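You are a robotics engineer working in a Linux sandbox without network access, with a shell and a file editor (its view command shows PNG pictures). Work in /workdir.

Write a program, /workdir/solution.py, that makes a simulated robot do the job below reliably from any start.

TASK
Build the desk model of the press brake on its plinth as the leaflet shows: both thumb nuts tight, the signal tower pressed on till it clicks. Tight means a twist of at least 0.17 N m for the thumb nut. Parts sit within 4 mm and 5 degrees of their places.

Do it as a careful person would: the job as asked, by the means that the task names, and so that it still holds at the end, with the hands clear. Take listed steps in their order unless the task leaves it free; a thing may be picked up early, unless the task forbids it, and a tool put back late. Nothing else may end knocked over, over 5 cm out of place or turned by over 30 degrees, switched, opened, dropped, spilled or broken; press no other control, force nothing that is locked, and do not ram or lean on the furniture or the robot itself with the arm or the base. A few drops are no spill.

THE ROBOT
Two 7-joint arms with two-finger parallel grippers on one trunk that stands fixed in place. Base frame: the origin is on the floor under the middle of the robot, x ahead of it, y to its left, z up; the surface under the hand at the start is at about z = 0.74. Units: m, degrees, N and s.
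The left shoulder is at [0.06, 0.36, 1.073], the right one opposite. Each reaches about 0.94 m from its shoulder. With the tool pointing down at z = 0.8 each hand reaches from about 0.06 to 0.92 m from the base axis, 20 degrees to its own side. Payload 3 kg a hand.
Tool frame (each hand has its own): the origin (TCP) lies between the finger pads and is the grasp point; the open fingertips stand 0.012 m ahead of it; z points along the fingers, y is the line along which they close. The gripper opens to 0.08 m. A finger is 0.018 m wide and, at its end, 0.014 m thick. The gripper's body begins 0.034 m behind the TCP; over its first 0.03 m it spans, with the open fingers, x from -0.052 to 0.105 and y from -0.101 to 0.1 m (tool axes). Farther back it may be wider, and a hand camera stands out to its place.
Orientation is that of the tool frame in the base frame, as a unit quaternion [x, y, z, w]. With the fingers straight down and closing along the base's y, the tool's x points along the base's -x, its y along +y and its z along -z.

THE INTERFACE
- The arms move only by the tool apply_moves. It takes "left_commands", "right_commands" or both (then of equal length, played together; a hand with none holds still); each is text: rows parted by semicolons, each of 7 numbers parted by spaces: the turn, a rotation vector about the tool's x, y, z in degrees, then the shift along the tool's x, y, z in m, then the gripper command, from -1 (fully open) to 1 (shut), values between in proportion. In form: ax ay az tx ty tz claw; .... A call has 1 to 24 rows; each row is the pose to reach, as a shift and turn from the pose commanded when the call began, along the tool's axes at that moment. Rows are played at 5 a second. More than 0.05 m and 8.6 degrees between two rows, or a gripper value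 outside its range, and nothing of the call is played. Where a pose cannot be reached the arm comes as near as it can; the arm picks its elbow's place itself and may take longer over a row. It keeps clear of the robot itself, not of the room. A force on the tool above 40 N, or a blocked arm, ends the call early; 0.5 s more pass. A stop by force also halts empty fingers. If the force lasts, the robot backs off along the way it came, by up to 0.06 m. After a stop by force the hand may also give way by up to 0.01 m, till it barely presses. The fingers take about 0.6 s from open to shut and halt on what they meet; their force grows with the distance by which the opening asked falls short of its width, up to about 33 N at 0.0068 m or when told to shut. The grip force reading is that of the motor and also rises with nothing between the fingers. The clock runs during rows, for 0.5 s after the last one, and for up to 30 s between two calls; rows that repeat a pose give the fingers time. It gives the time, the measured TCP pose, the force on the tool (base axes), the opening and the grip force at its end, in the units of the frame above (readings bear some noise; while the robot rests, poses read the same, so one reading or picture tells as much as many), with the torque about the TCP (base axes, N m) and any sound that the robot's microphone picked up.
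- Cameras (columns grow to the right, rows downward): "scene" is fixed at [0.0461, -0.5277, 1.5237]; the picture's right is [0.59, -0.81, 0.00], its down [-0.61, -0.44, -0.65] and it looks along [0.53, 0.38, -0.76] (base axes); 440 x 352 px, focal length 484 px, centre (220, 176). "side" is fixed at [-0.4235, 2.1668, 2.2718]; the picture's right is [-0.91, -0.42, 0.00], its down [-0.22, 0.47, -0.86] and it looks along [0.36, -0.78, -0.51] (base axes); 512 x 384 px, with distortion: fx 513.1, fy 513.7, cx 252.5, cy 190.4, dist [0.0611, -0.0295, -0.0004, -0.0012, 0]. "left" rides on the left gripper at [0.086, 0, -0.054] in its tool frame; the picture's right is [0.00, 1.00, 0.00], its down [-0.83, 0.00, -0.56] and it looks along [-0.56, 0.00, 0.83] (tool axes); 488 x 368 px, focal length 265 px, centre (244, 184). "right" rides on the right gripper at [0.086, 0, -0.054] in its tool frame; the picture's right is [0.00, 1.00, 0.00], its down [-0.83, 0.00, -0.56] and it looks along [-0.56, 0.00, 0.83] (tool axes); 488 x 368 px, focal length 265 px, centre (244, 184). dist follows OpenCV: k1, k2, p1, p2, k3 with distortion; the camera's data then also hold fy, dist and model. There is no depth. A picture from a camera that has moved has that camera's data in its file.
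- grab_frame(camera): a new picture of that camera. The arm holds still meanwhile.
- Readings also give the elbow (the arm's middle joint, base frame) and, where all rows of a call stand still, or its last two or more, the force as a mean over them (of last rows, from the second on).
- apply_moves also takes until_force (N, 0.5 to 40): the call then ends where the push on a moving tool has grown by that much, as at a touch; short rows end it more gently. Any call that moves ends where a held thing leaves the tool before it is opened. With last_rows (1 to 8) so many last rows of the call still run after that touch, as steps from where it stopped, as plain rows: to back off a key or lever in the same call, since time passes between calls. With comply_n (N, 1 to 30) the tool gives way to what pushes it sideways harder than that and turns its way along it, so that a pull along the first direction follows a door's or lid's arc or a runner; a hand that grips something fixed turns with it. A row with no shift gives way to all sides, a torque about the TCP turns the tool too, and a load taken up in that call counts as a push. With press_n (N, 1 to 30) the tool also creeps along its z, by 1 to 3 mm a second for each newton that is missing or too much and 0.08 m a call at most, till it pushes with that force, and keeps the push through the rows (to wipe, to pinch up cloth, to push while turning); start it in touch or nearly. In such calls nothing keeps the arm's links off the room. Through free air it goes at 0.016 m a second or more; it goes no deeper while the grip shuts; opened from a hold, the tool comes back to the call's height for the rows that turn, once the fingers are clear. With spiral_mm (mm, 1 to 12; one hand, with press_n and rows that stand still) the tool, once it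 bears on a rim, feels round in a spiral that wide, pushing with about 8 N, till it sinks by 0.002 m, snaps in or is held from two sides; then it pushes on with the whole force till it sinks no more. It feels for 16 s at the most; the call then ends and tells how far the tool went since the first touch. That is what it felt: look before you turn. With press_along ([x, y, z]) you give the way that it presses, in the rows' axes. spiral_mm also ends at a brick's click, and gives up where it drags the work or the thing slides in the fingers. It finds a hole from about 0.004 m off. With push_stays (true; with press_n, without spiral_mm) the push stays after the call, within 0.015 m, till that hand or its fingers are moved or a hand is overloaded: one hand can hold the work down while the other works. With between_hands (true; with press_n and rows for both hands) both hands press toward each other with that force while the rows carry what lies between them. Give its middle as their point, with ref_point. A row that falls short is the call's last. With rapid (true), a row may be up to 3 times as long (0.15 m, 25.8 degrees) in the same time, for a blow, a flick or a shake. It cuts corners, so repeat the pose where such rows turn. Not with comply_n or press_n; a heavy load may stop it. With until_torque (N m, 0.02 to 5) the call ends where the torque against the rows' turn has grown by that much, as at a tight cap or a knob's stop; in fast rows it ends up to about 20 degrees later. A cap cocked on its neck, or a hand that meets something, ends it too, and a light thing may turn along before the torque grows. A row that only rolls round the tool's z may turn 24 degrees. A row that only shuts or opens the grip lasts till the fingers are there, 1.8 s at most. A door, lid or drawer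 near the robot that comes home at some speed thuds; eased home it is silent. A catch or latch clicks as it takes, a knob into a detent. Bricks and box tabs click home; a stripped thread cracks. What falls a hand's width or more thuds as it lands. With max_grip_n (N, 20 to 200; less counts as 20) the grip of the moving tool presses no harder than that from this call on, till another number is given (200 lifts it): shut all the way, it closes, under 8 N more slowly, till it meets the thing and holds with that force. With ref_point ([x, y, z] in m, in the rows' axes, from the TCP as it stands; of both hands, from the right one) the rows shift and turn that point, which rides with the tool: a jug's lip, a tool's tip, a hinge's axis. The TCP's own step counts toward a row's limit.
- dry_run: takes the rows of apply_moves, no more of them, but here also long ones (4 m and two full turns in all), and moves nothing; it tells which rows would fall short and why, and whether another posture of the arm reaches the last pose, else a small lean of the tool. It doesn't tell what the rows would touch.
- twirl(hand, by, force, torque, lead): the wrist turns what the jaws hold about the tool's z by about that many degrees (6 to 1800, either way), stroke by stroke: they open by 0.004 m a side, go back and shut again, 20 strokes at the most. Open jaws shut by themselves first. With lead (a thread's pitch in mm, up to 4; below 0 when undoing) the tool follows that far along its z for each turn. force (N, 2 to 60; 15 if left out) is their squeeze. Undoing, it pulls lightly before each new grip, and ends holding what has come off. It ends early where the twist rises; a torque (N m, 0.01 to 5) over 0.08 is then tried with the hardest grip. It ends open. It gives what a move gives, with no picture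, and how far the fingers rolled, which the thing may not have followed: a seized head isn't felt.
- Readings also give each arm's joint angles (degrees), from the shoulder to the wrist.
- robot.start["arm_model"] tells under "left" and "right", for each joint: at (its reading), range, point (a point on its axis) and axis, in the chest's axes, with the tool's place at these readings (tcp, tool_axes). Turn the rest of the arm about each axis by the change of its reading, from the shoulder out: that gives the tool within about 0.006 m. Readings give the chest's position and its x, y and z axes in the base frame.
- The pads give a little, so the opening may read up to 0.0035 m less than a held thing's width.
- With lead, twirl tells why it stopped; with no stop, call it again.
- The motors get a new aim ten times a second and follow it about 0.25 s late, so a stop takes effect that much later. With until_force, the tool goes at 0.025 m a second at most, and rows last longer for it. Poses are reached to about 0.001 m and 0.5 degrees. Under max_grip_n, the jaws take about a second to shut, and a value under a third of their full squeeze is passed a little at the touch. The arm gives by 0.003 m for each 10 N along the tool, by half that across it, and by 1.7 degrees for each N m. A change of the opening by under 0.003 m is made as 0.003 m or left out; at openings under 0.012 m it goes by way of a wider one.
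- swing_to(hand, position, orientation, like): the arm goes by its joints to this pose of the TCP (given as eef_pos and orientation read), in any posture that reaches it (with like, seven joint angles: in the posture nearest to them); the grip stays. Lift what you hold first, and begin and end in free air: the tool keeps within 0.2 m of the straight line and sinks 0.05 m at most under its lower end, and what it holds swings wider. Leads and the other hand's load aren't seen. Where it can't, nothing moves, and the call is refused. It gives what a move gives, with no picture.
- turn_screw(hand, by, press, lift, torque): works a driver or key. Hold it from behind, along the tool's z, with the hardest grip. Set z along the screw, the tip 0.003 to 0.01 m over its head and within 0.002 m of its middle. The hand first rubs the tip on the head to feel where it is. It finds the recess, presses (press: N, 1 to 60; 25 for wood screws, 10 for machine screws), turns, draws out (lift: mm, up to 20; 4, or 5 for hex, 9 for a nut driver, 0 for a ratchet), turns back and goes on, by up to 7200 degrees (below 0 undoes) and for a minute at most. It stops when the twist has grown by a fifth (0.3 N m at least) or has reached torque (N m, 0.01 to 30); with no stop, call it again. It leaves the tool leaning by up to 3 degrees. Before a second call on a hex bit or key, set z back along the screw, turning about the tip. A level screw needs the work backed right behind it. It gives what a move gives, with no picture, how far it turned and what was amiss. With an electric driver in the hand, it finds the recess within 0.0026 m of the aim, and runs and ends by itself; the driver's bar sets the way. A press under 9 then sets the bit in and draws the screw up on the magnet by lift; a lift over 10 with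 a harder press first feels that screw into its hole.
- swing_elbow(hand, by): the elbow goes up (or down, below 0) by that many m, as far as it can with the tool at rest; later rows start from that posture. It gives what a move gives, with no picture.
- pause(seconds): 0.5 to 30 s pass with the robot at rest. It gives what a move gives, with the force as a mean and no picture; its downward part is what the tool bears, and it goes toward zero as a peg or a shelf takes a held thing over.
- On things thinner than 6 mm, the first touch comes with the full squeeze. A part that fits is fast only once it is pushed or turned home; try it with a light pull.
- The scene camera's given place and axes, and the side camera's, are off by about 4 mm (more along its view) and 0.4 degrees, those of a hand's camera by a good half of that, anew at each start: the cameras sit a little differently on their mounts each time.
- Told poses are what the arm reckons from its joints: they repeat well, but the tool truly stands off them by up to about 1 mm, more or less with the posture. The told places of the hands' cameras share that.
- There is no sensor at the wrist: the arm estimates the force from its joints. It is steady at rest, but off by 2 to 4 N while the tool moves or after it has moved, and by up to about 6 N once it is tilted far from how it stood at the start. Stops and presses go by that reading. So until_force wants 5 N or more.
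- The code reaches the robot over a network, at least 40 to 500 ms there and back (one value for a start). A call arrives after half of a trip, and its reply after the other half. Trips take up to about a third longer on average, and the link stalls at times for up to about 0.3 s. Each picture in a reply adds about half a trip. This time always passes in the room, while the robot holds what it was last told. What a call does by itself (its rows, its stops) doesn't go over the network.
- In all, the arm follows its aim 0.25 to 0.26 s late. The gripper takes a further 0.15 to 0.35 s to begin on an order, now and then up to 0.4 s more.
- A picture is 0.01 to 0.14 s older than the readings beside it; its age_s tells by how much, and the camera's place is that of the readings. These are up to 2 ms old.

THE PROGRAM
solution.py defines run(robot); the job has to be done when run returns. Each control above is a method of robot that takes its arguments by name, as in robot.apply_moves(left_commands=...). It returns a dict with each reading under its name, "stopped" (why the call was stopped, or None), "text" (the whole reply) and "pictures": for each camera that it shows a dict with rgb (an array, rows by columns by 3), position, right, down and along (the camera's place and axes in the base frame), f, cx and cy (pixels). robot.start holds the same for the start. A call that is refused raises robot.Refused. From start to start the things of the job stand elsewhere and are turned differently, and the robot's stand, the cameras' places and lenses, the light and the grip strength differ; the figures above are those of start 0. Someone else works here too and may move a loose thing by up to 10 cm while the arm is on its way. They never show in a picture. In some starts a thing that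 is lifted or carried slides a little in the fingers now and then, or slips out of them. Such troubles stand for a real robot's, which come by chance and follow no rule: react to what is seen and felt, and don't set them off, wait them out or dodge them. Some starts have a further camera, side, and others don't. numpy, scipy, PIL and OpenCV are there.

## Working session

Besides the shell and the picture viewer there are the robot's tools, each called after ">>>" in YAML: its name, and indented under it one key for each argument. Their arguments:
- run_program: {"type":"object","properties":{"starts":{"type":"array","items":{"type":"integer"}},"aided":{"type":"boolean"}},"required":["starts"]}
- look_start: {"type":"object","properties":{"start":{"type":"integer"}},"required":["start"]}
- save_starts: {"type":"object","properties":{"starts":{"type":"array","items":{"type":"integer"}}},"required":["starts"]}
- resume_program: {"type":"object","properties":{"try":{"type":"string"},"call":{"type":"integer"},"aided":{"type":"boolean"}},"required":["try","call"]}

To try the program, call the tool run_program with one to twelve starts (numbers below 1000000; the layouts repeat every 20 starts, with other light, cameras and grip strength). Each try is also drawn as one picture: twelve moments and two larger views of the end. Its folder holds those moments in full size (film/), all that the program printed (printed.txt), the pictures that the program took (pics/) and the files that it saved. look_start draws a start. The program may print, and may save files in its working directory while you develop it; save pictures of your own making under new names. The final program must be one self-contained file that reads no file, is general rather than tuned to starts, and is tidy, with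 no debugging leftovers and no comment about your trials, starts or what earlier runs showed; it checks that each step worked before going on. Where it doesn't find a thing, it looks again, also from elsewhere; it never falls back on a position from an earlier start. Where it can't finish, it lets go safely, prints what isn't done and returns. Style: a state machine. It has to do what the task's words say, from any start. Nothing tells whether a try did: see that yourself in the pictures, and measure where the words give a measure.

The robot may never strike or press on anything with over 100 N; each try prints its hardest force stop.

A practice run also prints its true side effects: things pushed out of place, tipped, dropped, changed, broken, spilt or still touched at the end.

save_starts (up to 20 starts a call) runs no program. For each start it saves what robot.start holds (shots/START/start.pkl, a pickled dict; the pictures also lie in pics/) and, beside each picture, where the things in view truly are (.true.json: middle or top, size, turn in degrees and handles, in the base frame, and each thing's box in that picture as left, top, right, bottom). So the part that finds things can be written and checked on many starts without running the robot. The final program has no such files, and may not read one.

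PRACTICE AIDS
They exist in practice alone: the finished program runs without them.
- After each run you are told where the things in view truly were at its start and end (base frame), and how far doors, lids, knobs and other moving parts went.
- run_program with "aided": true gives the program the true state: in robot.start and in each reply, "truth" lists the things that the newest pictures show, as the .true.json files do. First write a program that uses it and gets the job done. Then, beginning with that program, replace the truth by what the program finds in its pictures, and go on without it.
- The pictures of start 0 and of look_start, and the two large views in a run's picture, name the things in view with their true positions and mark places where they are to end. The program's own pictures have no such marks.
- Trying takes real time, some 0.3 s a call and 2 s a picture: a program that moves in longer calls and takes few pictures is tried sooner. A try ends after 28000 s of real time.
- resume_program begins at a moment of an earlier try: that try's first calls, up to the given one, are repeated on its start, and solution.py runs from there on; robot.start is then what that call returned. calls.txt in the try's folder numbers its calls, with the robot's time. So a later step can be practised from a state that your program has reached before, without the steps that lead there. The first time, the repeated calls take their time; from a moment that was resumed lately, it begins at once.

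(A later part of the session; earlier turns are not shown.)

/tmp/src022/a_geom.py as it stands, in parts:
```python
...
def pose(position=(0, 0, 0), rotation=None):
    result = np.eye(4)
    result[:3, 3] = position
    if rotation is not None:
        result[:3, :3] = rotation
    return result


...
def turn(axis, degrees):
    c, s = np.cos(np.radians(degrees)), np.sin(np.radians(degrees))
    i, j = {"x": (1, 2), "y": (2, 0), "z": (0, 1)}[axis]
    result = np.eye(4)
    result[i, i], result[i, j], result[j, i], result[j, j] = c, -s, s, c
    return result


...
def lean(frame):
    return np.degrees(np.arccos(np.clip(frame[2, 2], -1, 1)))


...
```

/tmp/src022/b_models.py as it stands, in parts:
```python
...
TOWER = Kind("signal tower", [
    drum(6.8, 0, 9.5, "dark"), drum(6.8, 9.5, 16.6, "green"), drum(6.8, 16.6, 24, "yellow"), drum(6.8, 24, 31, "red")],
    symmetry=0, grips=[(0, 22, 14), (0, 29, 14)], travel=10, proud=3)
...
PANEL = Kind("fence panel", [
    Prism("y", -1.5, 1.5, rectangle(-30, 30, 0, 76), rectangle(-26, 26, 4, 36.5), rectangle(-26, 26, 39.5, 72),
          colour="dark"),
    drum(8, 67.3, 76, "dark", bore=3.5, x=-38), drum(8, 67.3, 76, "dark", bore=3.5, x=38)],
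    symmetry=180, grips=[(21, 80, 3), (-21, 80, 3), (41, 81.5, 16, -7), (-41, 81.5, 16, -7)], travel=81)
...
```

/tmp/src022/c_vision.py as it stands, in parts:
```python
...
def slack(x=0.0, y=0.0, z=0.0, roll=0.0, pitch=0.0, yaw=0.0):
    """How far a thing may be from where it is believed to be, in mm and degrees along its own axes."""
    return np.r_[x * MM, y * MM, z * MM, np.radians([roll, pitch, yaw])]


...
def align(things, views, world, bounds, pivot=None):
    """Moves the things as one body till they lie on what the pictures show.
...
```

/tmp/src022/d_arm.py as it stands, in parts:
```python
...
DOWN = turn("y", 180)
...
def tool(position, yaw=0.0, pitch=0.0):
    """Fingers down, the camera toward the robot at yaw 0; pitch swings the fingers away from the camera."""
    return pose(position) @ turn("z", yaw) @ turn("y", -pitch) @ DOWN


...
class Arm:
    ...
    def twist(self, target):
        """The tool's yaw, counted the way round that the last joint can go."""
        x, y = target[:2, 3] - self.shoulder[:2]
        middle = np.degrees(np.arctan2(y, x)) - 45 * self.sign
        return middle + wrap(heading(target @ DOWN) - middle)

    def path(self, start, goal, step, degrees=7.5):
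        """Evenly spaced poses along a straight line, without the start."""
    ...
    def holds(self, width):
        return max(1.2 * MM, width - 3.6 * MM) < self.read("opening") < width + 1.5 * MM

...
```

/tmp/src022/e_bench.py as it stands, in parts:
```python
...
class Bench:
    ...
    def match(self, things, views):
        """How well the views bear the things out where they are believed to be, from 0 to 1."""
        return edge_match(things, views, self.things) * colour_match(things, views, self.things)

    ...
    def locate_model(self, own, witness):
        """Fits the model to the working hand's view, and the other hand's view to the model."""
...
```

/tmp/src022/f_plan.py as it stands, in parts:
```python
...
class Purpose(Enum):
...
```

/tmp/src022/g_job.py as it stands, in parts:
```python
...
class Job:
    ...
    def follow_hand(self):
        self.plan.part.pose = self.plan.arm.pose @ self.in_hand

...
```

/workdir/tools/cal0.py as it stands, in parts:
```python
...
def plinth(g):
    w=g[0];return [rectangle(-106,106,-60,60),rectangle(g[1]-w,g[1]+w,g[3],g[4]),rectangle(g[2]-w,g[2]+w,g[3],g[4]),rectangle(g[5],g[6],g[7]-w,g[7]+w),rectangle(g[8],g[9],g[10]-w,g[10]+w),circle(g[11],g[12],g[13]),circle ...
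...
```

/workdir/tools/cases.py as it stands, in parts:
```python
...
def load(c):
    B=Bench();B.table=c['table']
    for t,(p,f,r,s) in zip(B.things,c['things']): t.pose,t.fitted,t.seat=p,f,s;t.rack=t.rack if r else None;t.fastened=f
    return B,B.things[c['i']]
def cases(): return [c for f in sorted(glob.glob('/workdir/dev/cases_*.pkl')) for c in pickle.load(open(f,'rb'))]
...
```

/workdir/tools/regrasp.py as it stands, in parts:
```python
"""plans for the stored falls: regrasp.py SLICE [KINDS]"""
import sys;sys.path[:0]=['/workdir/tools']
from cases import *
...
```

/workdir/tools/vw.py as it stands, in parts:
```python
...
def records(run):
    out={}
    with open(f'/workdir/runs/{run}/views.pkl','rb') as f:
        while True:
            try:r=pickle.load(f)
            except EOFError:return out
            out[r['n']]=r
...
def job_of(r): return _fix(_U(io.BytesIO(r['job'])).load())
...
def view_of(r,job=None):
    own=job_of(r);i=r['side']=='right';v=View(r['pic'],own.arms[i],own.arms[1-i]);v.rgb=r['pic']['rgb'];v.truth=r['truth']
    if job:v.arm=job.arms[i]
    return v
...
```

```bash
cd /workdir && f(){ n=$(grep -n "^APPROACH FIT $2" runs/022_start$1/log.txt | sed -n "$3p" | cut -d: -f1); sed -n "$n,+$4p" runs/022_start$1/log.txt | grep -v "err \[\|align plinth\|align side" | cut -c1-150; }; f 187 "fence post" 1 195
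```

```text
APPROACH FIT fence post right cost 0.9 pitch 8 grip [ 0.  0. 93.] w 6 up [0. 0. 1.] @496 t=1142 cpu=103
   #497 1150s r  [ 672.7 -182.2  942.5] F [ 0.9  0.2 -0.5] Mz 0.01 o 21.5 g 0
   #498 1153s r  [ 715.1 -255.1  897.6] F [ 0.7 -0.9  0.5] Mz -0.24 o 21.5 g 0
   #499 view 108 right
     align rack of frames 4 [ 0.08  0.04  0.    0.    0.   -0.02] e 0.71 c 0.98 
     align fence post 1 [-0.11  0.03  0.   -0.16 -0.72 -0.  ] e 0.66 c 0.84 truth-est [ 0.58 -1.19 -0.01] yaw 0 tilt 0
GRASP fence post @499 t=1153 cpu=104
   #500 1156s r {'until_force': 10} [ 713.8 -255.7  852.6] F [ 1.3 -1.  -0.3] Mz -0.1 o 21.5 g 0
   #501 1157s r  [ 713.8 -255.7  852.7] F [ 1.1 -1.1 -0.2] Mz -0.11 o 5.0 g 34
   #502 1160s r  [ 713.  -255.5  897.7] F [ 0.7 -1.3 -1.6] Mz 0.04 o 5.0 g 34
CARRY fence post @502 t=1160 cpu=104
   #503 1165s r  [673.7  49.3 892. ] F [ 0.9 -1.4  0.2] Mz -0.02 o 5.0 g 33
   #504 1169s l  [672.4 225.7 989.9] F [ 0.4 -0.2  2.3] Mz 0.05 o 79.9 g 0
AIM fence post @504 t=1169 cpu=104
   #505 view 109 right
   #506 view 110 left
     align fence post 1 [ 0.95 -0.26  0.01  0.   -0.23 -0.  ] e 0.61 c 0.82 truth-est [ 0.28 -0.13 -0.32] yaw -0 tilt 1
     align fence post 1 [ 0.83  0.01  2.4   0.05  1.03 -0.01] e 0.68 c 0.87 truth-est [-0.38 -0.38 -2.71] yaw -0 tilt 1
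     align fence post 1 [-0.03  0.1  -0.03  0.03  0.06 -0.  ] e 0.68 c 0.90 truth-est [-0.38 -0.46 -2.68] yaw -0 tilt 1
INSERT fence post @506 t=1169 cpu=106
   #507 1173s r  [671.4  49.2 872.5] F [ 0.1 -2.1  0.1] Mz 0.0 o 5.0 g 34
   #508 1174s r  [671.6  49.2 868.3] F [ 0.7 -1.1  0.5] Mz -0.13 o 5.0 g 34
   #509 1178s r {'until_force': 7} [672.2  49.8 853.7] F [ 0.9 -1.7 -0.2] Mz -0.03 o 5.0 g 34 stopped in row 14 (right hand): the force on the tool ch
   #510 1180s r  [670.3  48.7 878.5] F [ 0.  -1.2 -0.9] Mz -0.25 o 5.0 g 34
AIM fence post @510 t=1180 cpu=106
   #511 view 111 right
   #512 view 112 left
     align fence post 1 [-0.91  0.34  0.11  0.08  0.33 -0.01] e 0.69 c 0.85 truth-est [ 0.22 -1.36 -2.28] yaw 0 tilt 1
     align fence post 1 [-1.42  0.34  0.29  0.09  0.54 -0.01] e 0.71 c 0.83 truth-est [ 0.6  -1.35 -2.46] yaw 0 tilt 1
     align fence post 1 [-0.01  0.08  0.08  0.02 -0.03 -0.  ] e 0.70 c 0.83 truth-est [ 0.62 -1.42 -2.53] yaw -0 tilt 1
INSERT fence post @512 t=1180 cpu=108
   #513 1183s r  [671.3  49.  872.8] F [ 0.2  0.1 -0.7] Mz -0.01 o 5.0 g 34
   #514 1184s r  [671.1  49.1 868.7] F [-0.2 -1.2  0.6] Mz -0.07 o 5.0 g 34
   #515 1188s r {'until_force': 7} [671.4  49.2 853.6] F [ 0.3 -1.3  0.1] Mz -0.06 o 5.0 g 34 stopped in row 14 (right hand): the force on the tool ch
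   #516 1190s r  [670.8  48.3 878.7] F [ 0.5 -1.1 -0.9] Mz -0.08 o 5.0 g 34
AIM fence post @516 t=1190 cpu=108
   #517 view 113 right
   #518 view 114 left
     align fence post 1 [ 0.25  0.49 -0.08  0.16 -0.12 -0.02] e 0.70 c 0.84 truth-est [ 0.25 -0.5  -2.4 ] yaw 0 tilt 1
     align fence post 1 [ 0.51  0.47 -4.95  0.13 -0.42 -0.01] e 0.73 c 0.86 truth-est [ 0.21 -0.49  2.47] yaw -0 tilt 1
     align fence post 1 [ 0.    0.08 -0.02  0.03 -0.01 -0.  ] e 0.73 c 0.86 truth-est [ 0.22 -0.55  2.49] yaw 0 tilt 1
INSERT fence post @518 t=1190 cpu=109
   #519 1194s r  [672.   49.2 872.5] F [-0.1 -0.8 -0.5] Mz -0.09 o 5.0 g 34
   #520 1195s r  [671.9  49.  868.7] F [ 0.6 -0.6  0.2] Mz 0.03 o 5.0 g 34
   #521 1198s r {'until_force': 7} [673.1  49.2 853.6] F [ 1.1 -1.8  0.3] Mz -0.04 o 5.0 g 34 stopped in row 14 (right hand): the force on the tool ch
   #522 1201s r  [672.1  48.7 878.3] F [ 0.8  0.  -1. ] Mz -0.23 o 5.0 g 34
AIM fence post @522 t=1201 cpu=109
   #523 view 115 right
   #524 view 116 left
     align fence post 1 [-0.83  0.19  0.01  0.08  0.26 -0.01] e 0.68 c 0.87 truth-est [-0.42 -1.58 -2.01] yaw -0 tilt 0
     align fence post 1 [-1.21  0.19 -0.8   0.05  0.37 -0.01] e 0.72 c 0.82 truth-est [-0.1 -1.6 -1.2] yaw 0 tilt 0
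     align fence post 1 [ 0.01  0.02 -0.33  0.01  0.01 -0.  ] e 0.72 c 0.86 truth-est [-0.12 -1.62 -0.87] yaw 0 tilt 0
INSERT fence post @524 t=1201 cpu=111
   #525 1204s r  [670.4  48.2 872.7] F [ 0.5  0.1 -0.2] Mz -0.03 o 5.0 g 34
   #526 1205s r  [670.2  48.8 868.4] F [ 0.9 -1.3 -0.5] Mz -0.09 o 5.0 g 34
   #527 1209s r {'until_force': 7} [670.6  48.7 853.6] F [ 0.5 -1.  -1. ] Mz -0.09 o 5.0 g 34 stopped in row 14 (right hand): the force on the tool ch
   #528 1211s r  [669.3  48.4 877.9] F [-0.3 -1.8 -1.3] Mz -0.1 o 5.0 g 34
AIM fence post @528 t=1211 cpu=111
   #529 view 117 right
   #530 view 118 left
     align fence post 1 [ 0.77  0.31  0.05  0.12 -0.23 -0.01] e 0.69 c 0.82 truth-est [ 0.36 -1.38 -2.66] yaw -0 tilt 1
     align fence post 1 [ 1.29  0.3  -0.67  0.1  -0.79 -0.01] e 0.70 c 0.83 truth-est [ 0.19 -1.38 -1.94] yaw 0 tilt 1
     align fence post 1 [-0.06  0.14  0.73  0.04  0.16 -0.01] e 0.69 c 0.84 truth-est [ 0.16 -1.49 -2.67] yaw -0 tilt 1
INSERT fence post @530 t=1211 cpu=113
   #531 1214s r  [670.7  49.1 872.9] F [ 1.1 -1.3  0.4] Mz -0.11 o 5.0 g 34
   #532 1215s r  [671.1  49.2 868.1] F [ 0.2 -1.1 -0.4] Mz -0.08 o 5.0 g 34
   #533 1219s r {'until_force': 7} [672.1  49.5 853.7] F [-0.7 -1.9 -0.7] Mz 0.15 o 5.0 g 34 stopped in row 14 (right hand): the force on the tool cha
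   #534 1221s r  [670.9  49.9 877.6] F [ 0.6 -0.1 -1. ] Mz -0.12 o 5.0 g 35
AIM fence post @534 t=1221 cpu=113
   #535 view 119 right
   #536 view 120 left
     align fence post 1 [ 0.09 -0.23  0.04 -0.02 -0.01  0.  ] e 0.70 c 0.82 truth-est [-0.7  -1.28 -2.4 ] yaw -0 tilt 1
     align fence post 1 [ 0.21 -0.25 -1.11 -0.06 -0.23  0.01] e 0.70 c 0.84 truth-est [-0.68 -1.29 -1.25] yaw 0 tilt 1
     align fence post 1 [ 0.   -0.02 -0.08 -0.   -0.    0.  ] e 0.70 c 0.82 truth-est [-0.68 -1.27 -1.17] yaw 0 tilt 1
INSERT fence post @536 t=1221 cpu=114
   #537 1224s r  [671.   47.8 872.7] F [ 0.5 -0.2 -0.5] Mz -0.12 o 5.0 g 34
   #538 1225s r  [670.7  48.  868.4] F [ 0.9 -0.3 -0.6] Mz -0.3 o 5.0 g 34
   #539 1228s r {'until_force': 7} [671.1  48.4 853.5] F [ 0.3 -0.1 -0.6] Mz -0.14 o 5.0 g 34 stopped in row 14 (right hand): the force on the tool ch
   #540 1231s r  [671.1  47.4 879. ] F [-0.5  0.1 -1.6] Mz 0.01 o 5.0 g 33
AIM fence post @540 t=1231 cpu=114
   #541 view 121 right
   #542 view 122 left
     align fence post 1 [ 0.27  0.48 -0.13  0.19 -0.16 -0.02] e 0.71 c 0.85 truth-est [-0.03 -0.66 -2.66] yaw -0 tilt 1
     align fence post 1 [ 0.7   0.49 -1.27  0.17 -0.81 -0.01] e 0.71 c 0.87 truth-est [-0.04 -0.68 -1.52] yaw 0 tilt 1
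     align fence post 1 [-0.11  0.06  1.09  0.04  0.34 -0.01] e 0.72 c 0.84 truth-est [-0.14 -0.71 -2.61] yaw -0 tilt 1
INSERT fence post @542 t=1231 cpu=115
   #543 1233s r  [673.3  48.3 873.2] F [ 0.1 -1.4  0.1] Mz 0.02 o 5.0 g 34
   #544 1235s r  [673.3  48.7 869.1] F [ 0.5 -0.8 -0.5] Mz -0.04 o 5.0 g 34
   #545 1236s r {'until_force': 7} [673.5  49.2 867.4] F [ 0.7 -0.7  0.2] Mz -0.12 o 5.0 g 34 stopped in row 6 (right hand): the force on the tool cha
   #546 1238s r  [673.8  48.6 878.5] F [-0.1 -0.6 -0.4] Mz -0.12 o 5.0 g 34
AIM fence post @546 t=1238 cpu=115
   #547 view 123 right
   #548 view 124 left
     align fence post 1 [-0.49 -0.71  0.11 -0.13  0.18  0.01] e 0.68 c 0.84 truth-est [-0.49 -1.14 -2.28] yaw -0 tilt 0
     align fence post 1 [-0.74 -0.68 -1.1  -0.15  0.01  0.02] e 0.68 c 0.85 truth-est [-0.13 -1.18 -1.06] yaw -0 tilt 0
     align fence post 1 [ 0.03 -0.04  0.42 -0.01 -0.03  0.  ] e 0.69 c 0.84 truth-est [-0.13 -1.15 -1.48] yaw 0 tilt 0
INSERT fence post @548 t=1238 cpu=116
   #549 1241s r  [669.8  48.3 872.6] F [ 0.  -1.2 -0.1] Mz -0.12 o 5.0 g 34
   #550 1242s r  [669.8  48.3 868.7] F [ 0.3 -0.9 -0.9] Mz 0.04 o 5.0 g 34
   #551 1246s r {'until_force': 7} [669.9  48.9 853.6] F [ 0.7 -0.8 -1.1] Mz 0.03 o 5.0 g 34 stopped in row 14 (right hand): the force on the tool cha
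RELEASE fence post @551 t=1246 cpu=116
   #552 1248s r  [669.1  48.6 853.7] F [-0.3 -0.1 -1.1] Mz 0.0 o 11.9 g 0
   #553 1249s r  [669.2  49.  898.4] F [ 1.1  0.  -1.3] Mz -0.04 o 11.9 g 0
INSPECT fence post @553 t=1249 cpu=116
   #554 view 125 right
   #555 view 126 left
   #556 1254s l  [ 599.6  389.2 1239.4] F [0.  1.3 0.5] Mz -0.19 o 79.9 g 0
     align fence post 1 [-0.31  0.09 -0.39  0.14 -0.31  0.  ] e 0.72 c 0.82 truth-est [-0.1  -0.5   1.73] yaw -0 tilt 0
     align fence post 1 [-0.54  0.59 -1.75  0.58  0.23 -0.  ] e 0.75 c 0.84 truth-est [-0.25 -0.68  3.09] yaw -0 tilt 0
CHOOSE  @556 t=1254 cpu=118
APPROACH FIT fence post right cost 1.3 pitch 0 grip [ 0.  0. 92.] w 6 up [0. 0. 1.] @556 t=1254 cpu=118
   #557 1259s r  [ 649.6 -246.4  897.4] F [ 1.1 -1.   0.1] Mz -0.08 o 22.1 g 0
   #558 view 127 right
     align rack of frames 3 [ 0.3  -0.09  0.    0.    0.   -0.09] e 0.71 c 0.98 
     align fence post 1 [-0.11  0.1   0.   -0.15 -0.95 -0.  ] e 0.67 c 0.78 truth-est [ 1.19 -0.96 -0.02] yaw 0 tilt 0
GRASP fence post @558 t=1259 cpu=118
   #559 1262s r {'until_force': 10} [ 647.3 -246.2  853.2] F [ 0.9 -1.6  0.3] Mz -0.06 o 22.1 g 0
   #560 1263s r  [ 647.1 -246.2  852.3] F [ 0.6 -1.3  0.2] Mz -0.04 o 5.0 g 34
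   #561 1265s r  [ 647.7 -246.5  897.6] F [ 0.5 -1.3 -1.3] Mz -0.22 o 5.0 g 34
CARRY fence post @561 t=1265 cpu=118
   #562 1272s r  [ 672.9   12.3 1016.9] F [ 0.6 -1.1 -0.4] Mz 0.0 o 5.0 g 34
   #563 1276s r  [683.2 124.1 891.7] F [ 0.  -0.5 -0.4] Mz 0.01 o 5.0 g 34
```

```bash
cd /workdir && cat > tools/seg.sh <<'E'
# seg.sh RUN PART NTH LINES
n=$(grep -n "^APPROACH [A-Z_]* $2" /workdir/runs/$1/log.txt | sed -n "$3p" | cut -d: -f1); sed -n "$n,+$4p" /workdir/runs/$1/log.txt | grep -v "err \[\|align plinth\|align side\| view " | sed 's/ Mz [-0-9.]*//; s/  */ /g; s/stopped in row.*/STOP/; s/yaw -\?0 //; s/cpu=.*//' | cut -c1-150
E
bash tools/seg.sh 022_start189 "fence post" 2 290 | grep -v "^INSERT\|^ #[0-9]* [0-9]*s [lr] \[.* g 3"
```

```text
APPROACH FIT fence post right cost 0.3 pitch 0 grip [ 0. 0. 92.] w 6 up [0. 0. 1.] @426 t=939 
 #427 944s r [ 803.6 -322.5 896.5] F [-1. 0.3 -1. ] o 21.6 g 0
 align rack of frames 3 [0.02 0.02 0. 0. 0. 0.03] e 0.83 c 0.98 
 align fence post 1 [-0.19 0.09 0. -0.05 -0.67 0. ] e 0.81 c 0.91 truth-est [ 0.55 -0.24 -0. ] tilt 0
GRASP fence post @428 t=944 
 #429 947s r {'until_force': 10} [ 802.7 -322.4 851.3] F [0.3 0.7 0.2] o 21.6 g 0
CARRY fence post @431 t=951 
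 #433 958s r {'by': 0.1} [733.1 -75. 891.4] F [ 0.1 -0.2 -0.7] o 5.0 g 39 right hand out of reach, approached as far as the arm can: row 1
 #435 964s l [779.1 97. 990.7] F [ 0.3 -1.7 -0.3] o 79.8 g 0
AIM fence post @435 t=964 
 align fence post 1 [-0.01 -0.03 0. 0.02 -0.03 0. ] e 0.80 c 0.97 truth-est [ 0.12 0.17 -0.09] tilt 1
 align fence post 1 [ 0.14 -0.03 0.1 0. -0.67 0. ] e 0.80 c 0.97 truth-est [ 0.4 0.16 -0.19] tilt 1
 align fence post 1 [-0.03 0. 0.04 0. 0.02 -0. ] e 0.80 c 0.97 truth-est [ 0.41 0.16 -0.23] tilt 1
 #440 972s r {'until_force': 7} [732.8 -74.9 854.7] F [-0.7 -0.1 0.2] o 4.8 g 38 STOP
AIM fence post @441 t=974 
 align fence post 1 [-0.53 -0.12 0.08 0.03 0.26 -0. ] e 0.79 c 0.98 truth-est [ 0.68 0.18 -2.27] tilt 1
 align fence post 1 [-0.5 -0.07 -1.73 0.03 -0.89 0. ] e 0.81 c 0.96 truth-est [ 1.39 0.14 -0.48] tilt 1
 align fence post 1 [ 0.11 -0. -0.42 0.02 0.07 -0. ] e 0.81 c 0.93 truth-est [ 1.24 0.15 -0.06] tilt 1
 #446 982s r {'until_force': 7} [733.4 -75.3 854.9] F [-0.3 -0.8 -0.7] o 4.8 g 38 STOP
AIM fence post @447 t=984 
 align fence post 1 [-0.45 0.35 0.04 0.13 0.19 0. ] e 0.77 c 0.98 truth-est [ 0.22 -0.25 -2.61] tilt 0
 align fence post 1 [-0.39 0.43 -1.72 0.13 -1.14 0. ] e 0.80 c 0.90 truth-est [ 1.02 -0.33 -0.86] tilt 0
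 align fence post 1 [ 0.03 0.01 -0.07 0.01 0.01 -0. ] e 0.80 c 0.90 truth-est [ 0.99 -0.33 -0.79] tilt 0
 #452 991s r {'until_force': 7} [731.9 -73.3 868.8] F [-1.2 0.7 -0.5] o 4.8 g 38 STOP
AIM fence post @453 t=992 
 align fence post 1 [-0.35 0.2 -0.05 0.21 0.11 0. ] e 0.79 c 0.97 truth-est [ 0.69 -0.5 -2.26] tilt 1
 align fence post 1 [ 0.2 0.23 -2.46 0.22 -1.07 0. ] e 0.80 c 0.93 truth-est [ 0.92 -0.52 0.14] tilt 1
 align fence post 1 [-0.17 0.06 0.32 0.06 -0.05 -0. ] e 0.81 c 0.93 truth-est [ 1.12 -0.54 -0.18] tilt 1
 #458 1000s r {'until_force': 7} [732.7 -76.1 854.9] F [-0.8 1. -0.4] o 4.8 g 38 STOP
AIM fence post @459 t=1002 
 align fence post 1 [ 0.01 0.19 0.01 0.19 -0.02 0. ] e 0.78 c 0.98 truth-est [ 1.29 0.22 -3.07] tilt 1
 align fence post 1 [-0.01 0.31 -0.72 0.11 -1.93 0.01] e 0.80 c 0.95 truth-est [ 2.5 0.05 -2.41] tilt 1
 align fence post 1 [ 0.03 0.01 -0.06 0.02 0. -0. ] e 0.80 c 0.95 truth-est [ 2.46 0.06 -2.35] tilt 1
 #464 1010s r {'until_force': 7} [732.3 -74.8 855.1] F [ 0.6 0.3 -0.3] o 4.8 g 38 STOP
AIM fence post @465 t=1012 
 align fence post 1 [-0.09 -0.05 -0.1 0.03 0.03 -0. ] e 0.77 c 0.98 truth-est [ 0.1 0.24 -2.37] tilt 1
 align fence post 1 [ 0.05 0.06 -1.12 -0.03 -1.33 0.01] e 0.79 c 0.95 truth-est [ 0.83 0.1 -1.36] tilt 1
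 align fence post 1 [-0.01 -0.01 -0.03 -0.01 0.01 0. ] e 0.80 c 0.95 truth-est [ 0.84 0.09 -1.32] tilt 1
 #470 1020s r {'until_force': 7} [733.2 -73.9 855. ] F [-1.8 0.6 -0.4] o 4.8 g 38 STOP
AIM fence post @471 t=1022 
 align fence post 1 [-0.93 0.2 -0.03 0.11 0.37 -0. ] e 0.79 c 0.94 truth-est [ 0.15 0.15 -2.54] tilt 2
 align fence post 1 [-0.65 0.2 -2.59 0.09 -0.36 0. ] e 0.81 c 0.94 truth-est [0.34 0.14 0.02] tilt 2
 align fence post 1 [-0.12 0.02 0.21 0.01 -0.05 0. ] e 0.81 c 0.94 truth-est [ 0.49 0.12 -0.19] tilt 2
 #476 1030s r {'until_force': 7} [732.6 -72.2 855.4] F [-0.5 0.2 -0.3] o 4.8 g 38 STOP
AIM fence post @477 t=1032 
 align fence post 1 [-0.75 0.07 -0.06 0.04 0.27 -0. ] e 0.76 c 0.95 truth-est [ 0.1 -0.66 -2.76] tilt 2
 align fence post 1 [-0.51 0.1 -4.25 0.06 -0.06 0. ] e 0.74 c 0.94 truth-est [ 0.06 -0.67 1.42] tilt 2
 align fence post 1 [-0.44 0. 1.09 0.02 0.8 -0.01] e 0.78 c 0.94 truth-est [-0.03 -0.66 0.34] tilt 2
 #482 1038s r {'until_force': 7} [732.2 -76.3 868.9] F [-1.2 0. -0.8] o 4.8 g 38 STOP
RELEASE fence post @482 t=1038 
 #483 1040s r [732.2 -76.3 868.8] F [-1.1 0. -1.3] o 11.8 g 0
 #484 1041s r [731.1 -76.3 913.8] F [-0.1 -0.3 -0.8] o 11.8 g 0
INSPECT fence post @484 t=1041 
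 #487 1046s l [ 598.6 389.8 1238.1] F [-0.7 -0.8 0.9] o 79.8 g 0
 align fence post 1 [ 0.69 0.73 0.2 -0.57 0.76 0. ] e 0.40 c 0.70 truth-est [17.84 -0.89 6.71] tilt 23
 align fence post 1 [ 7.95 -0.13 1.96 -1.14 8.31 0. ] e 0.53 c 0.86 truth-est [ 4.89 -0.45 5.89] tilt 23
CHOOSE @487 t=1046 
APPROACH FIT fence post right cost 2.7 pitch 8 grip [ 0. 0. 94.] w 6 up [-0.14 0.02 0.99] @487 t=1046 
 #488 1064s r [729.4 -53.8 899.2] F [-1.1 0.9 -0.1] o 21.6 g 0
 #489 1064s r {'by': 0.1} [729.2 -53.7 898.8] F [-0.2 0.9 0.2] o 21.6 g 0 right hand out of reach, approached as far as the arm can: row 1
 #490 1066s r [729.1 -53.6 898.6] F [-0.3 0.7 0.3] o 21.6 g 0
 align fence post 1 [ 0.43 -1.09 0.04 0. -0. -0. ] e 0.47 c 0.96 truth-est [4.46 0.64 5.85] tilt 23
GRASP fence post @491 t=1066 
 #492 1068s r {'until_force': 10} [729. -53.1 853.7] F [-0.2 1.1 0.1] o 21.6 g 0
 #493 1069s r [729. -53.1 853.6] F [-0.5 0.3 -0.8] o 0.0 g 29
 #494 1071s r [729. -53.1 853.7] F [-0.5 0.3 -0.7] o 12.0 g 0
 #495 1072s r [730.2 -52.5 899.1] F [-0.5 1. -1.4] o 12.0 g 0
SEARCH fence post @495 t=1072 
 #496 1078s r [725.6 -54.7 927.3] F [-0.3 0.3 -0.8] o 80.1 g 0
 #497 1079s r [725.7 -54.8 927.4] F [-0.3 0.3 -0.8] o 80.1 g 0
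 #498 1080s r {'by': 0.1} [725.7 -54.8 927.4] F [-0.4 0.2 -0.8] o 80.1 g 0 right hand out of reach, approached as far as the arm can: row 1
 #499 1081s r [725.7 -54.8 927.4] F [-0.4 0.2 -0.8] o 80.1 g 0
 #501 1084s r [723.5 -63.5 927.6] F [-1.3 1.2 -0.7] o 80.1 g 0
 #503 1087s r [714.2 -81.9 963.5] F [-0.3 0.4 -0.7] o 80.1 g 0
 #505 1091s r [736.7 -67.4 927.5] F [-0.7 0.5 -1.9] o 80.1 g 0
 search fence post (array([ 0.73, -0.06, 0.81]), -83, array([0.41, 0. , 0.91]), np.float64(0.7), 'truth-est [-0.6 0.52 -3.85] tilt 23') 6.1s
CHOOSE @506 t=1091 
APPROACH FIT fence post right cost 10.7 pitch 27 grip [ 3.85 0. 58.95] w 13 up [0.41 0. 0.91] @506 t=1091 
 #507 1114s r [730.1 -53.2 952.7] F [-0.5 1.4 -0.8] o 23.8 g 0
 #508 1116s r [729.2 -50.1 873.1] F [-0.6 2.3 0.2] o 23.8 g 0
 align fence post 1 [ 1.04 -0.35 -0.47 -0. 0. -0. ] e 0.57 c 0.57 truth-est [-1.64 0.87 -3.38] tilt 23
SEARCH fence post @509 t=1116 
 #510 1120s r [721.1 -52.9 936.2] F [-0.4 0.2 -1.1] o 80.1 g 0
 #512 1124s r [725.9 -62.5 935.9] F [-0.4 0.9 -1.4] o 80.1 g 0
 #514 1127s r [731.4 -34.7 934.3] F [-0.1 -0.4 -1.4] o 80.1 g 0
 #516 1131s r [738. -57.4 936.6] F [-0.2 0.1 -0.4] o 80.1 g 0
 #517 1132s r {'by': 0.1} [737.8 -57.6 936.2] F [-0.4 0.7 -0.6] o 80.1 g 0 right hand out of reach, approached as far as the arm can: row 1
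 #518 1133s r [737.6 -57.3 935.9] F [-0.3 0.7 -0.5] o 80.1 g 0
 search fence post (array([ 0.73, -0.05, 0.81]), -80, array([0.37, 0. , 0.93]), np.float64(0.57), 'truth-est [-0.09 -0.04 -4.83] tilt 23') 6.2s
CHOOSE @519 t=1133 
APPROACH FIT fence post right cost 10.3 pitch 27 grip [ 4.68 0. 60.76] w 13 up [0.37 0. 0.93] @519 t=1133 
 #520 1156s r [731.7 -52.3 936.5] F [-1.2 0.7 -0.3] o 23.8 g 0
 #521 1160s r [729. -50. 876.2] F [-0.6 1.1 0. ] o 23.8 g 0
 #522 1161s r {'by': 0.1} [729.1 -50.1 876.4] F [-1.3 1.5 -1.1] o 23.8 g 0 right hand out of reach, approached as far as the arm can: row 1
 #523 1162s r [729.1 -50.1 876.2] F [-1.5 1.3 -1.1] o 23.8 g 0
 align fence post 1 [-0.72 -0.04 0.29 0. 0. -0. ] e 0.68 c 0.42 truth-est [ 0.63 0. -5.12] tilt 23
SEARCH fence post @524 t=1162 
 #525 1165s r [728.7 -45.9 937.2] F [-0.5 0.8 -1.9] o 79.5 g 0
 #526 1166s r {'by': 0.1} [729. -45.8 936.5] F [-0.3 0.9 -1.6] o 79.5 g 0 right hand out of reach, approached as far as the arm can: row 1
 #527 1167s r [728.9 -45.6 936.5] F [-0.4 0.9 -1.6] o 79.5 g 0
 #529 1171s r [721.2 -54.1 937.1] F [-1.4 0.6 -0.8] o 79.5 g 0
 #531 1173s r [721.8 -57.1 936.6] F [ 0.6 -0.1 -0.2] o 79.5 g 0
 #533 1177s r [731.6 -62.1 936.9] F [-0.4 0.1 -0.8] o 79.5 g 0
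 search fence post (array([ 0.73, -0.06, 0.81]), -84, array([ 0.41, -0. , 0.91]), np.float64(0.71), 'truth-est [-0.73 0.52 -3.74] tilt 23') 4.3s
CHOOSE @534 t=1177 
APPROACH FIT fence post right cost 10.9 pitch 27 grip [ 3.83 0. 59.11] w 13 up [ 0.41 -0. 0.91] @534 t=1177 
 #535 1196s r [729.3 -50.9 936.8] F [-0.4 1.1 0. ] o 23.2 g 0
 #536 1198s r [728.5 -50.5 873.2] F [ 0. 0.4 -1.9] o 23.2 g 0
 align fence post 1 [ 0.56 -0.1 -0.25 0. 0. -0. ] e 0.59 c 0.71 truth-est [-1.29 0.62 -3.49] tilt 23
GRASP fence post @537 t=1198 
 #538 1204s r {'until_force': 10} [728.7 -50.8 837.1] F [-0.6 1.9 -0.1] o 23.2 g 0
 #539 1205s r {'until_force': 10} [728.9 -50.5 828.9] F [-1. 2.2 0.6] o 23.2 g 0
 #541 1212s r [729. -50.6 828.9] F [-0.5 1.6 0. ] o 21.6 g 0
 #542 1214s r [729.2 -51.3 873.7] F [-0.7 2.3 -0.1] o 21.6 g 0
SEARCH fence post @542 t=1214 
 #543 1217s r [723.7 -49.6 936.2] F [-1.2 -0.2 -0.6] o 79.5 g 0
```

```bash
cd /workdir && sleep 1; bash tools/seg.sh 022_start192 "signal tower" 1 140 | grep -v "^INSERT\|^ #[0-9]* [0-9]*s [lr] \[.* g [23]"
```

```text
APPROACH FIT signal tower right cost 0.4 pitch 0 grip [ 0. 0. 29.] w 14 up [0. 0. 1.] @528 t=1272 
 #529 1279s r [ 521.9 -125.5 945.1] F [ 1.2 -0.1 0. ] o 29.5 g 0
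 #530 1282s r [ 497.8 -132.1 816. ] F [-0.5 0. -0.7] o 29.5 g 0
 align signal tower 1 [-0.02 0.55 0. 0. 0. -0. ] e 0.84 c 0.80 
GRASP signal tower @531 t=1282 
 #532 1285s r {'until_force': 10} [ 497.9 -132.3 771.1] F [ 0.4 -0.4 -1.2] o 29.5 g 0
CARRY signal tower @534 t=1289 
 #536 1297s l [ 513. 67.5 1138.6] F [ 0.9 2.5 -1.9] o 79.9 g 0
 #537 1298s l {'by': 0.1} [ 513. 67.5 1138.6] F [ 0.9 2.4 -1.9] o 79.9 g 0 left hand out of reach, approached as far as the arm can: row 1
 #538 1299s l [ 513. 67.5 1138.6] F [ 0.9 2.4 -1.8] o 79.9 g 0
AIM signal tower @538 t=1299 
 align top cover 1 [ 0.04 -0.69 -0. -0.09 -0. -0. ] e 0.76 c 0.99 truth-est [-0.3 -0.4 -1.44] yaw 1 tilt 0
 align signal tower 1 [ 0.21 0.19 0.08 -0.06 -0.07 0. ] e 0.76 c 0.88 
 align signal tower 1 [ 0.35 0.19 0.11 -0.07 -0.5 0. ] e 0.76 c 0.87 
 align signal tower 1 [ 0.15 0.05 -0.12 -0.04 -0.05 0. ] e 0.77 c 0.88 
 #543 1307s r {'until_force': 7} [676.7 -96.1 935.4] F [ 0.6 0.3 -1.5] o 12.6 g 34 STOP
AIM signal tower @544 t=1310 
 align top cover 1 [ 0.06 -0.71 -0. -0.08 -0. -0. ] e 0.76 c 0.99 truth-est [-0.35 -0.13 -1.48] yaw 1 tilt 0
 align signal tower 1 [-0.07 0.46 -0.07 0.13 0.03 -0. ] e 0.78 c 0.91 
 align signal tower 1 [ 0.22 0.43 -0.41 0.14 0.32 0. ] e 0.78 c 0.91 
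 align signal tower 1 [-0.03 0.05 0.02 0.04 0.01 0. ] e 0.78 c 0.90 
 #549 1317s r {'until_force': 7} [676.1 -96.3 935.7] F [ 2.2 -1. 0.6] o 12.6 g 34 STOP
AIM signal tower @550 t=1319 
 align top cover 1 [ 0.02 -0.47 0. 0.02 0. 0. ] e 0.73 c 0.99 truth-est [-0.43 -0.4 -1.57] yaw 1 tilt 0
 align signal tower 1 [ 0.13 0.07 -0.02 0.08 -0.06 0. ] e 0.77 c 0.90 
 align signal tower 1 [ 0.71 0.04 -0.13 0.08 -1.26 0. ] e 0.78 c 0.91 
 align signal tower 1 [-0.03 0.01 0.01 0.03 0.01 -0. ] e 0.78 c 0.91 
 #555 1327s r {'until_force': 7} [677.1 -96.5 935.3] F [ 1. -0.3 0. ] o 12.6 g 34 STOP
AIM signal tower @556 t=1329 
 align top cover 1 [ 0.06 -0.65 -0. -0.04 0. -0. ] e 0.76 c 0.98 truth-est [-0.63 0.08 -1.34] yaw 1 tilt 0
 align signal tower 1 [ 0.14 -0.18 0.07 0.03 -0.07 0. ] e 0.77 c 0.90 
 align signal tower 1 [-0.06 -0.17 0.2 0.04 0.23 -0. ] e 0.77 c 0.90 
 align signal tower 1 [-0.02 -0.01 -0.01 0.01 0.12 -0. ] e 0.77 c 0.89 
 #561 1336s r {'until_force': 7} [675.1 -96.3 936.5] F [-0.2 0.1 2.4] o 12.6 g 34 STOP
AIM signal tower @562 t=1338 
 align top cover 1 [ 0.05 -0.4 0. -0.08 0. -0. ] e 0.73 c 0.99 truth-est [-0.53 -0.34 -1.63] yaw 1 tilt 0
 align signal tower 1 [-0.08 0.08 -0.11 0.08 -0.06 -0. ] e 0.76 c 0.89 
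 align signal tower 1 [ 0.03 0.08 -0.07 0.07 -0.48 0. ] e 0.77 c 0.90 
 align signal tower 1 [-0.01 0.01 0.02 0.03 -0.04 -0. ] e 0.77 c 0.90 
 #567 1346s r {'until_force': 7} [676.6 -95.9 935.7] F [ 0.9 0.7 -1.3] o 12.6 g 34 STOP
AIM signal tower @568 t=1348 
 align top cover 1 [ 0.09 -0.71 0. -0.02 0. -0. ] e 0.74 c 0.98 truth-est [-0.39 -0.13 -1.69] yaw 1 tilt 0
 align signal tower 1 [ 0.1 0.03 0.01 0.06 -0.04 -0. ] e 0.78 c 0.89 
 align signal tower 1 [ 0.41 0.02 -0.04 0.06 -0.71 0. ] e 0.79 c 0.90 
 align signal tower 1 [-0.01 0.01 -0.01 0.02 0.03 -0. ] e 0.79 c 0.90 
 #573 1356s r {'until_force': 7} [676.2 -96.7 930.9] F [-1.1 3.1 4.1] o 12.6 g 34
PRESS signal tower @573 t=1356 
 #574 1358s r [676.2 -96.7 930.9] F [-2.1 0.9 -0.8] o 19.8 g 0
 #575 1359s r [675.9 -96.8 973. ] F [ 1. 0.4 -1.1] o 19.8 g 0
```

```bash
cd /workdir && cat > tools/aims.py <<'E'
"""collects the view pairs of all AIM states with truth into dev/aims.pkl"""
import sys;sys.path[:0]=['/workdir/tools']
from vw import *
out=[]
for d in sorted(glob.glob('/workdir/runs/0*')):
    run=d.split('/')[-1]
    if int(run[:3])<16 or not os.path.exists(d+'/views.pkl'):continue
    R=records(run);ns=[n for n in R if R[n]['state']=='aim']
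    for a,b in zip(ns[::2],ns[1::2]):
        if R[b]['truth']: out.append(dict(run=run,a=R[a],b=R[b],first=R.get(a-1,{}).get('state')!='aim'))
pickle.dump(out,open('/tmp/aims.pkl','wb'));print(len(out))
E
sed -i 's/^import sys;sys.path/import os,sys;sys.path/' tools/aims.py; python tools/aims.py; cat > /tmp/a.py <<'E'
import sys;sys.path[:0]=['/workdir/tools']
from vw import *
A=pickle.load(open('/tmp/aims.pkl','rb'));S={}
print(A[-1]['b']['truth'][0])
for c in A:
    j=job_of(c['b']);p=j.plan;j.follow_hand();t=p.part
    u=[u for u in c['b']['truth'] if u['name'].endswith(t.kind.name)]
    if not u or not c['first']:continue
    u=min(u,key=lambda u:np.linalg.norm(u['centre']-t.middle));W=turn('z',p.arm.twist(p.arm.pose));d=W[:3,:3].T@(u['centre']-t.middle)*1e3
    S.setdefault(t.kind.name,[]).append(d)
    if np.abs(d).max()>2 or u['tilt']-lean(t.pose)>2.5:print(c['run'],c['a']['n'],t.kind.name,d,'tilt',u['tilt'],'pitch %.0f'%lean(p.arm.pose@DOWN),'HO' if p.start[2,3]>.95 else '')
for k,v in S.items():print(k,len(v),np.median(v,0),1.48*np.median(np.abs(v-np.median(v,0)),0))
E
python /tmp/a.py
```

```text
503
{'name': 'model plinth', 'centre': [0.662, 0.082, 0.749], 'size': [0.212, 0.12, 0.018], 'yaw': 87.0, 'tilt': 0, 'foot_top_z': [0.74, 0.758]}
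017_start122 54 tie bar [ 2.85  0.11 -0.1 ] tilt 0 pitch 0 
017_start127 68 tie bar [ 2.12  0.3  -0.65] tilt 0 pitch 0 
017_start134 93 thumb nut [ 0.6  -0.67 -3.05] tilt 0 pitch 0 
017_start138 74 ram [-4.64  0.09  2.9 ] tilt 0 pitch 0 
017_start138 79 tie bar [ 3.04 -0.4  -4.  ] tilt 4 pitch 0 
017_start139 54 tie bar [ 2.04 -0.25 -0.58] tilt 0 pitch 0 
018_start125 26 die [-0.15  0.2   2.23] tilt 179 pitch 16 HO
018_start125 38 drive housing [ 50.2  -18.21 -67.84] tilt 0 pitch 16 HO
018_start125 50 drive housing [  5.71  54.67 -67.66] tilt 0 pitch 16 HO
018_start125 63 thumb nut [ 33.1  -35.36 -31.55] tilt 0 pitch 0 HO
018_start125 75 signal tower [100.4  243.99 -35.33] tilt 0 pitch 16 HO
019_start149 59 drive housing [-2.13  0.16  0.35] tilt 0 pitch 0 
021_start161 31 back gauge [-3.6  -0.2  -9.85] tilt 1 pitch 0 HO
021_start162 42 bed [-3.05  0.21 -0.42] tilt 0 pitch 0 
021_start170 51 ram [-2.08  0.64  0.67] tilt 0 pitch 0 HO
021_start171 45 ram [-5.17  0.43  0.19] tilt 0 pitch 0 
021_start173 70 fence post [ 0.17 -0.12  2.38] tilt 0 pitch 8 
022_start180 79 top cover [  0.43  -0.78 -11.4 ] tilt 0 pitch 0 
022_start183 39 drive housing [-2.47 -0.08  0.85] tilt 0 pitch 16 
022_start185 83 tie bar [ 0.26  0.08 -2.26] tilt 3 pitch 0 
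022_start185 129 fence post [-0.71  0.35  3.38] tilt 1 pitch 8 HO
022_start189 73 thumb nut [-0.42  0.1  -2.95] tilt 0 pitch 0 
022_start189 127 fence post [-1.42 -0.09 -3.64] tilt 1 pitch 50 
022_start192 74 drive housing [-2.49  0.82  0.75] tilt 0 pitch 0 
022_start195 63 drive housing [-2.19 -0.09  0.15] tilt 0 pitch 0 
022_start197 64 drive housing [-2.03 -0.46  0.25] tilt 0 pitch 0 
022_start197 89 fence post [ 2.25 -0.87  0.22] tilt 1 pitch 16 
back gauge 42 [-0.66  0.16 -0.18] [0.56 0.41 0.45]
bed 32 [-0.05  0.01 -0.1 ] [0.49 0.5  0.45]
drive housing 72 [-1.04  0.12  0.45] [0.74 0.39 0.44]
die 29 [-0.18  0.04  0.  ] [0.44 0.34 0.44]
side frame 70 [-0.12  0.05 -0.1 ] [0.72 0.43 0.49]
ram 27 [-0.33  0.18 -0.1 ] [0.66 0.38 0.43]
tie bar 26 [ 0.22  0.18 -0.08] [1.72 0.48 0.44]
top cover 22 [-0.12  0.02 -0.05] [0.57 0.45 0.3 ]
thumb nut 55 [-0.19 -0.03  0.25] [0.68 0.33 0.44]
fence post 49 [ 0.81  0.03 -0.09] [0.83 0.4  0.32]
fence panel 20 [0.   0.15 0.04] [1.03 0.52 0.48]
signal tower 1 [100.4  243.99 -35.33] [0. 0. 0.]
```

```bash
cd /workdir && cat > tools/holds.py <<'E'
"""hypotheses for the hold in all AIM cases.  holds.py K N"""
import os,sys;sys.path[:0]=['/workdir/tools']
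os.environ['OMP_NUM_THREADS']=os.environ['OPENBLAS_NUM_THREADS']='1'
from vw import *
cv2.setNumThreads(1)
A=pickle.load(open('/tmp/aims.pkl','rb'));out=[]
for i,c in list(enumerate(A))[int(sys.argv[1])::int(sys.argv[2])]:
    if c['run'][:3] not in('017','019','021','022'):continue
    j=job_of(c['b']);p=j.plan;j.follow_hand();t=p.part;B=j.bench
    views=[view_of(c[k],j) for k in 'ab']
    if p.purpose is Purpose.FIT: B.locate_model(*views)
    u=[u for u in c['b']['truth'] if u['name'].endswith(t.kind.name)]
    u=min(u,key=lambda u:np.linalg.norm(u['centre']-t.middle)) if u and t.kind is not TOWER else None
    T=p.arm.pose;V=tool(T[:3,3],p.arm.twist(T));g=t.pose;turns=t.kind.turns
    tip,sw=(8,12) if getattr(p,'pinched',0) and turns else (0.5,20 if t.kind is PANEL else 0.5*turns)
    H={'0':(g,B.match([t],views))}
    for name,steps in dict(steady=[(slack(0.8,0.8,0.6,min(tip,2),0.6,min(sw,2)),T)],slid=[(slack(0.8,0.8,25,min(tip,2),0.6,min(sw,2)),V)],wide=[(slack(14,0.8,28,tip,25,sw),T),(slack(3,0.5,3,0.3,4,0.3*turns),T)]).items():
        t.pose=g
        for b,pv in steps: align([t],views,B.things,b,pv)
        H[name]=(t.pose,B.match([t],views))
    out.append(dict(i=i,run=c['run'],n=c['a']['n'],kind=t.kind.name,first=c['first'],u=u,H=H,V=V,mid=t.kind.middle,cam=views[1].told_camera,plinth=B.plinth.pose))
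pickle.dump(out,open(f'/tmp/holds{sys.argv[1]}.pkl','wb'))
E
(python tools/holds.py 0 2 > /tmp/h0.txt 2>&1 & python tools/holds.py 1 2 > /tmp/h1.txt 2>&1; wait; echo done) 
```

```text
done
```

```bash
cd /workdir && bash tools/seg.sh 022_start188 "drive housing" 3 60 | grep -v "^INSERT" | head -40;  bash tools/seg.sh 022_start192 "drive housing" 2 60 | grep  "until_force\|align drive"; bash tools/seg.sh 022_start181 "thumb nut" 1 60 | tail -12
```

```text
APPROACH FIT drive housing right cost 1.3 pitch 0 grip [ 0. 0. 35.] w 21 up [0. 0. 1.] @253 t=544 
 #254 552s r [ 504.1 -112.4 882.4] F [ 0.6 -2. -0.7] o 36.4 g 0
 #255 554s r [ 504.9 -112. 818.6] F [ 0.2 -2.4 -0.1] o 36.4 g 0
 align drive housing 1 [-1.23 0.02 -0. 0. 0. 0.5 ] e 0.83 c 0.96 truth-est [ 1.49 -0.37 -0.05] tilt 0
GRASP drive housing @256 t=554 
 #257 556s r {'until_force': 10} [ 505.4 -112.4 773.3] F [ 0.2 -1.8 -0.4] o 36.4 g 0
 #258 558s r [ 505.5 -112.4 773.2] F [ 0.3 -1.7 -0.6] o 20.6 g 36
 #259 560s r [ 505.9 -113. 817.9] F [ 0.3 -1.5 -1.8] o 20.6 g 35
CARRY drive housing @259 t=560 
 #260 566s r [631.8 -74.4 964.8] F [-0.7 -1.3 -1.9] o 20.6 g 35
 #261 567s r [644.8 -71.3 938.7] F [ 0.7 -1.3 -1.3] o 20.6 g 34
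 #262 572s l [ 681.1 59.4 1039.7] F [ 0.3 -2. 0.2] o 79.8 g 0
AIM drive housing @262 t=572 
 align ram 1 [ 0.19 0.37 0. 0.81 -0. 0. ] e 0.84 c 0.67 truth-est [ 0.15 -0.01 -0.7 ] tilt 2
 align drive housing 1 [-0.46 0.18 0.47 0.05 0.05 0.1 ] e 0.66 c 0.92 truth-est [ 2.02 -0.02 0.98] yaw -1 tilt 0
 align drive housing 1 [ 0.97 0.34 1.81 -0.04 -1.3 -0.1 ] e 0.71 c 0.88 truth-est [ 1.06 -0.21 -0.38] tilt 0
 align drive housing 1 [-0.45 -0.02 -0.8 -0.01 -0.15 -0.06] e 0.71 c 0.89 truth-est [ 1.56 -0.2 0.41] tilt 0
 #265 577s r [644.8 -71.4 896.4] F [-1.3 -1. 0.7] o 20.6 g 35
 #266 578s r [647.7 -71.2 892.7] F [-0.7 -1.5 -0.7] o 20.6 g 35
 #267 582s r {'until_force': 7} [647.2 -71.1 874.2] F [ 0.3 -0.8 -1.1] o 20.6 g 35 STOP
 #268 584s r [646.7 -72.1 902.9] F [-0.3 -3. -2. ] o 20.6 g 35
AIM drive housing @268 t=584 
 align ram 1 [0.18 0.53 0. 0.88 0. 0. ] e 0.83 c 0.67 truth-est [ 0.19 0.62 -0.9 ] yaw -1 tilt 2
 align drive housing 1 [ 0.01 0.16 -0.02 0.07 -0.12 0.11] e 0.67 c 0.91 truth-est [ 2.28 -0.17 0.79] yaw -1 tilt 0
 align drive housing 1 [ 3.15 0.45 1.13 0.05 -2.7 0. ] e 0.79 c 0.88 truth-est [ 0.04 -0.45 -0.33] yaw -1 tilt 0
 align drive housing 1 [ 0.01 0.02 0. 0.01 -0.01 -0.01] e 0.80 c 0.88 truth-est [ 0.04 -0.47 -0.34] tilt 0
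 #271 589s r [644.9 -70.2 896.6] F [ 0.8 -1.7 -0.9] o 20.6 g 36
 #272 590s r [646.5 -69.8 892. ] F [ 0.1 -1.8 -0.1] o 20.6 g 35
 #273 594s r {'until_force': 7} [647.3 -69.2 870.3] F [-1.8 -0.8 4.1] o 20.6 g 35
RELEASE drive housing @273 t=594 
 #274 596s r [647.4 -69.4 870.3] F [-0.9 -1. -0.3] o 26.6 g 0
 #275 597s r [646.2 -70.5 913.7] F [ 0.7 -1. -1.7] o 26.6 g 0
 align drive housing 1 [-1.33 -0.81 0. 0. 0. 0.64] e 0.79 c 0.83 truth-est [ 1.42 -0.6 -0.05] tilt 0
 #283 671s r {'until_force': 10} [432.7 -60.3 775.7] F [-0.9 0. 1. ] o 36.4 g 0
 align drive housing 1 [ 0.34 -0.8 0.09 -0.04 -0.52 -0.13] e 0.74 c 0.92 truth-est [ 2.33 -0.03 0.64] yaw 1 tilt 0
 align drive housing 1 [ 1.53 -0.68 0.54 -0.01 -1.31 -0.14] e 0.74 c 0.90 truth-est [ 1.43 -0.15 0.18] yaw 1 tilt 0
 align drive housing 1 [ 0.01 0.01 0.11 0.02 0.11 -0.02] e 0.75 c 0.92 truth-est [ 1.37 -0.15 0.08] yaw 1 tilt 0
 #292 694s r {'until_force': 7} [638.6 -46.5 877.4] F [ 0.2 0.3 -0.4] o 20.2 g 34 STOP
 align drive housing 1 [ 0.31 0.06 0.38 0. -0.11 -0.1 ] e 0.72 c 0.90 truth-est [1.53 0.73 0.38] yaw 1 tilt 1
 align drive housing 1 [ 1.02 0.22 1.38 0.12 0.43 -0.05] e 0.75 c 0.91 truth-est [ 0.64 0.61 -0.61] yaw 1 tilt 1
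 align drive housing 1 [ 0.05 0.03 -0.04 0.04 -0.11 -0.02] e 0.76 c 0.91 truth-est [ 0.62 0.6 -0.58] yaw 1 tilt 1
 #298 707s r {'until_force': 7} [637.9 -46.8 873. ] F [0.9 0.1 1.4] o 20.2 g 34
START_THREAD thumb nut @263 t=600 
 #264 604s l [ 599.9 390.7 1239.4] F [ 0.1 0.2 -1.2] o 79.9 g 0
 #265 609s r [ 598.2 -119.5 902.8] F [-0.3 0.9 -0.5] o 22.9 g 36
 #266 610s r [ 598.8 -118.4 902.8] F [-0.4 -1.4 0.8] o 22.9 g 35
 #267 616s r [ 594.8 -120.2 902.4] F [ 2.3 -0.2 -2.5] o 22.6 g 36
 #268 618s r [ 594.5 -117.7 902.3] F [-0.2 0.5 4.2] o 22.6 g 36
TIGHTEN thumb nut @268 t=618 
 #269 619s r [ 594.5 -117.6 901.2] F [-0.4 1.2 1. ] o 30.7 g 0
 #270 620s r {'until_force': 10} [ 596.6 -119. 896.9] F [0.3 2.1 0.9] o 30.7 g 0
 #271 622s r [ 596.5 -118.9 896.9] F [0.4 2. 0.8] o 30.7 g 0
 #272 624s r [ 596.5 -119. 897.9] F [-0.2 2.5 1.5] o 30.7 g 0
 #273 626s r [ 596.4 -119.3 897.7] F [-0.5 2.5 0.2] o 23.3 g 11
```

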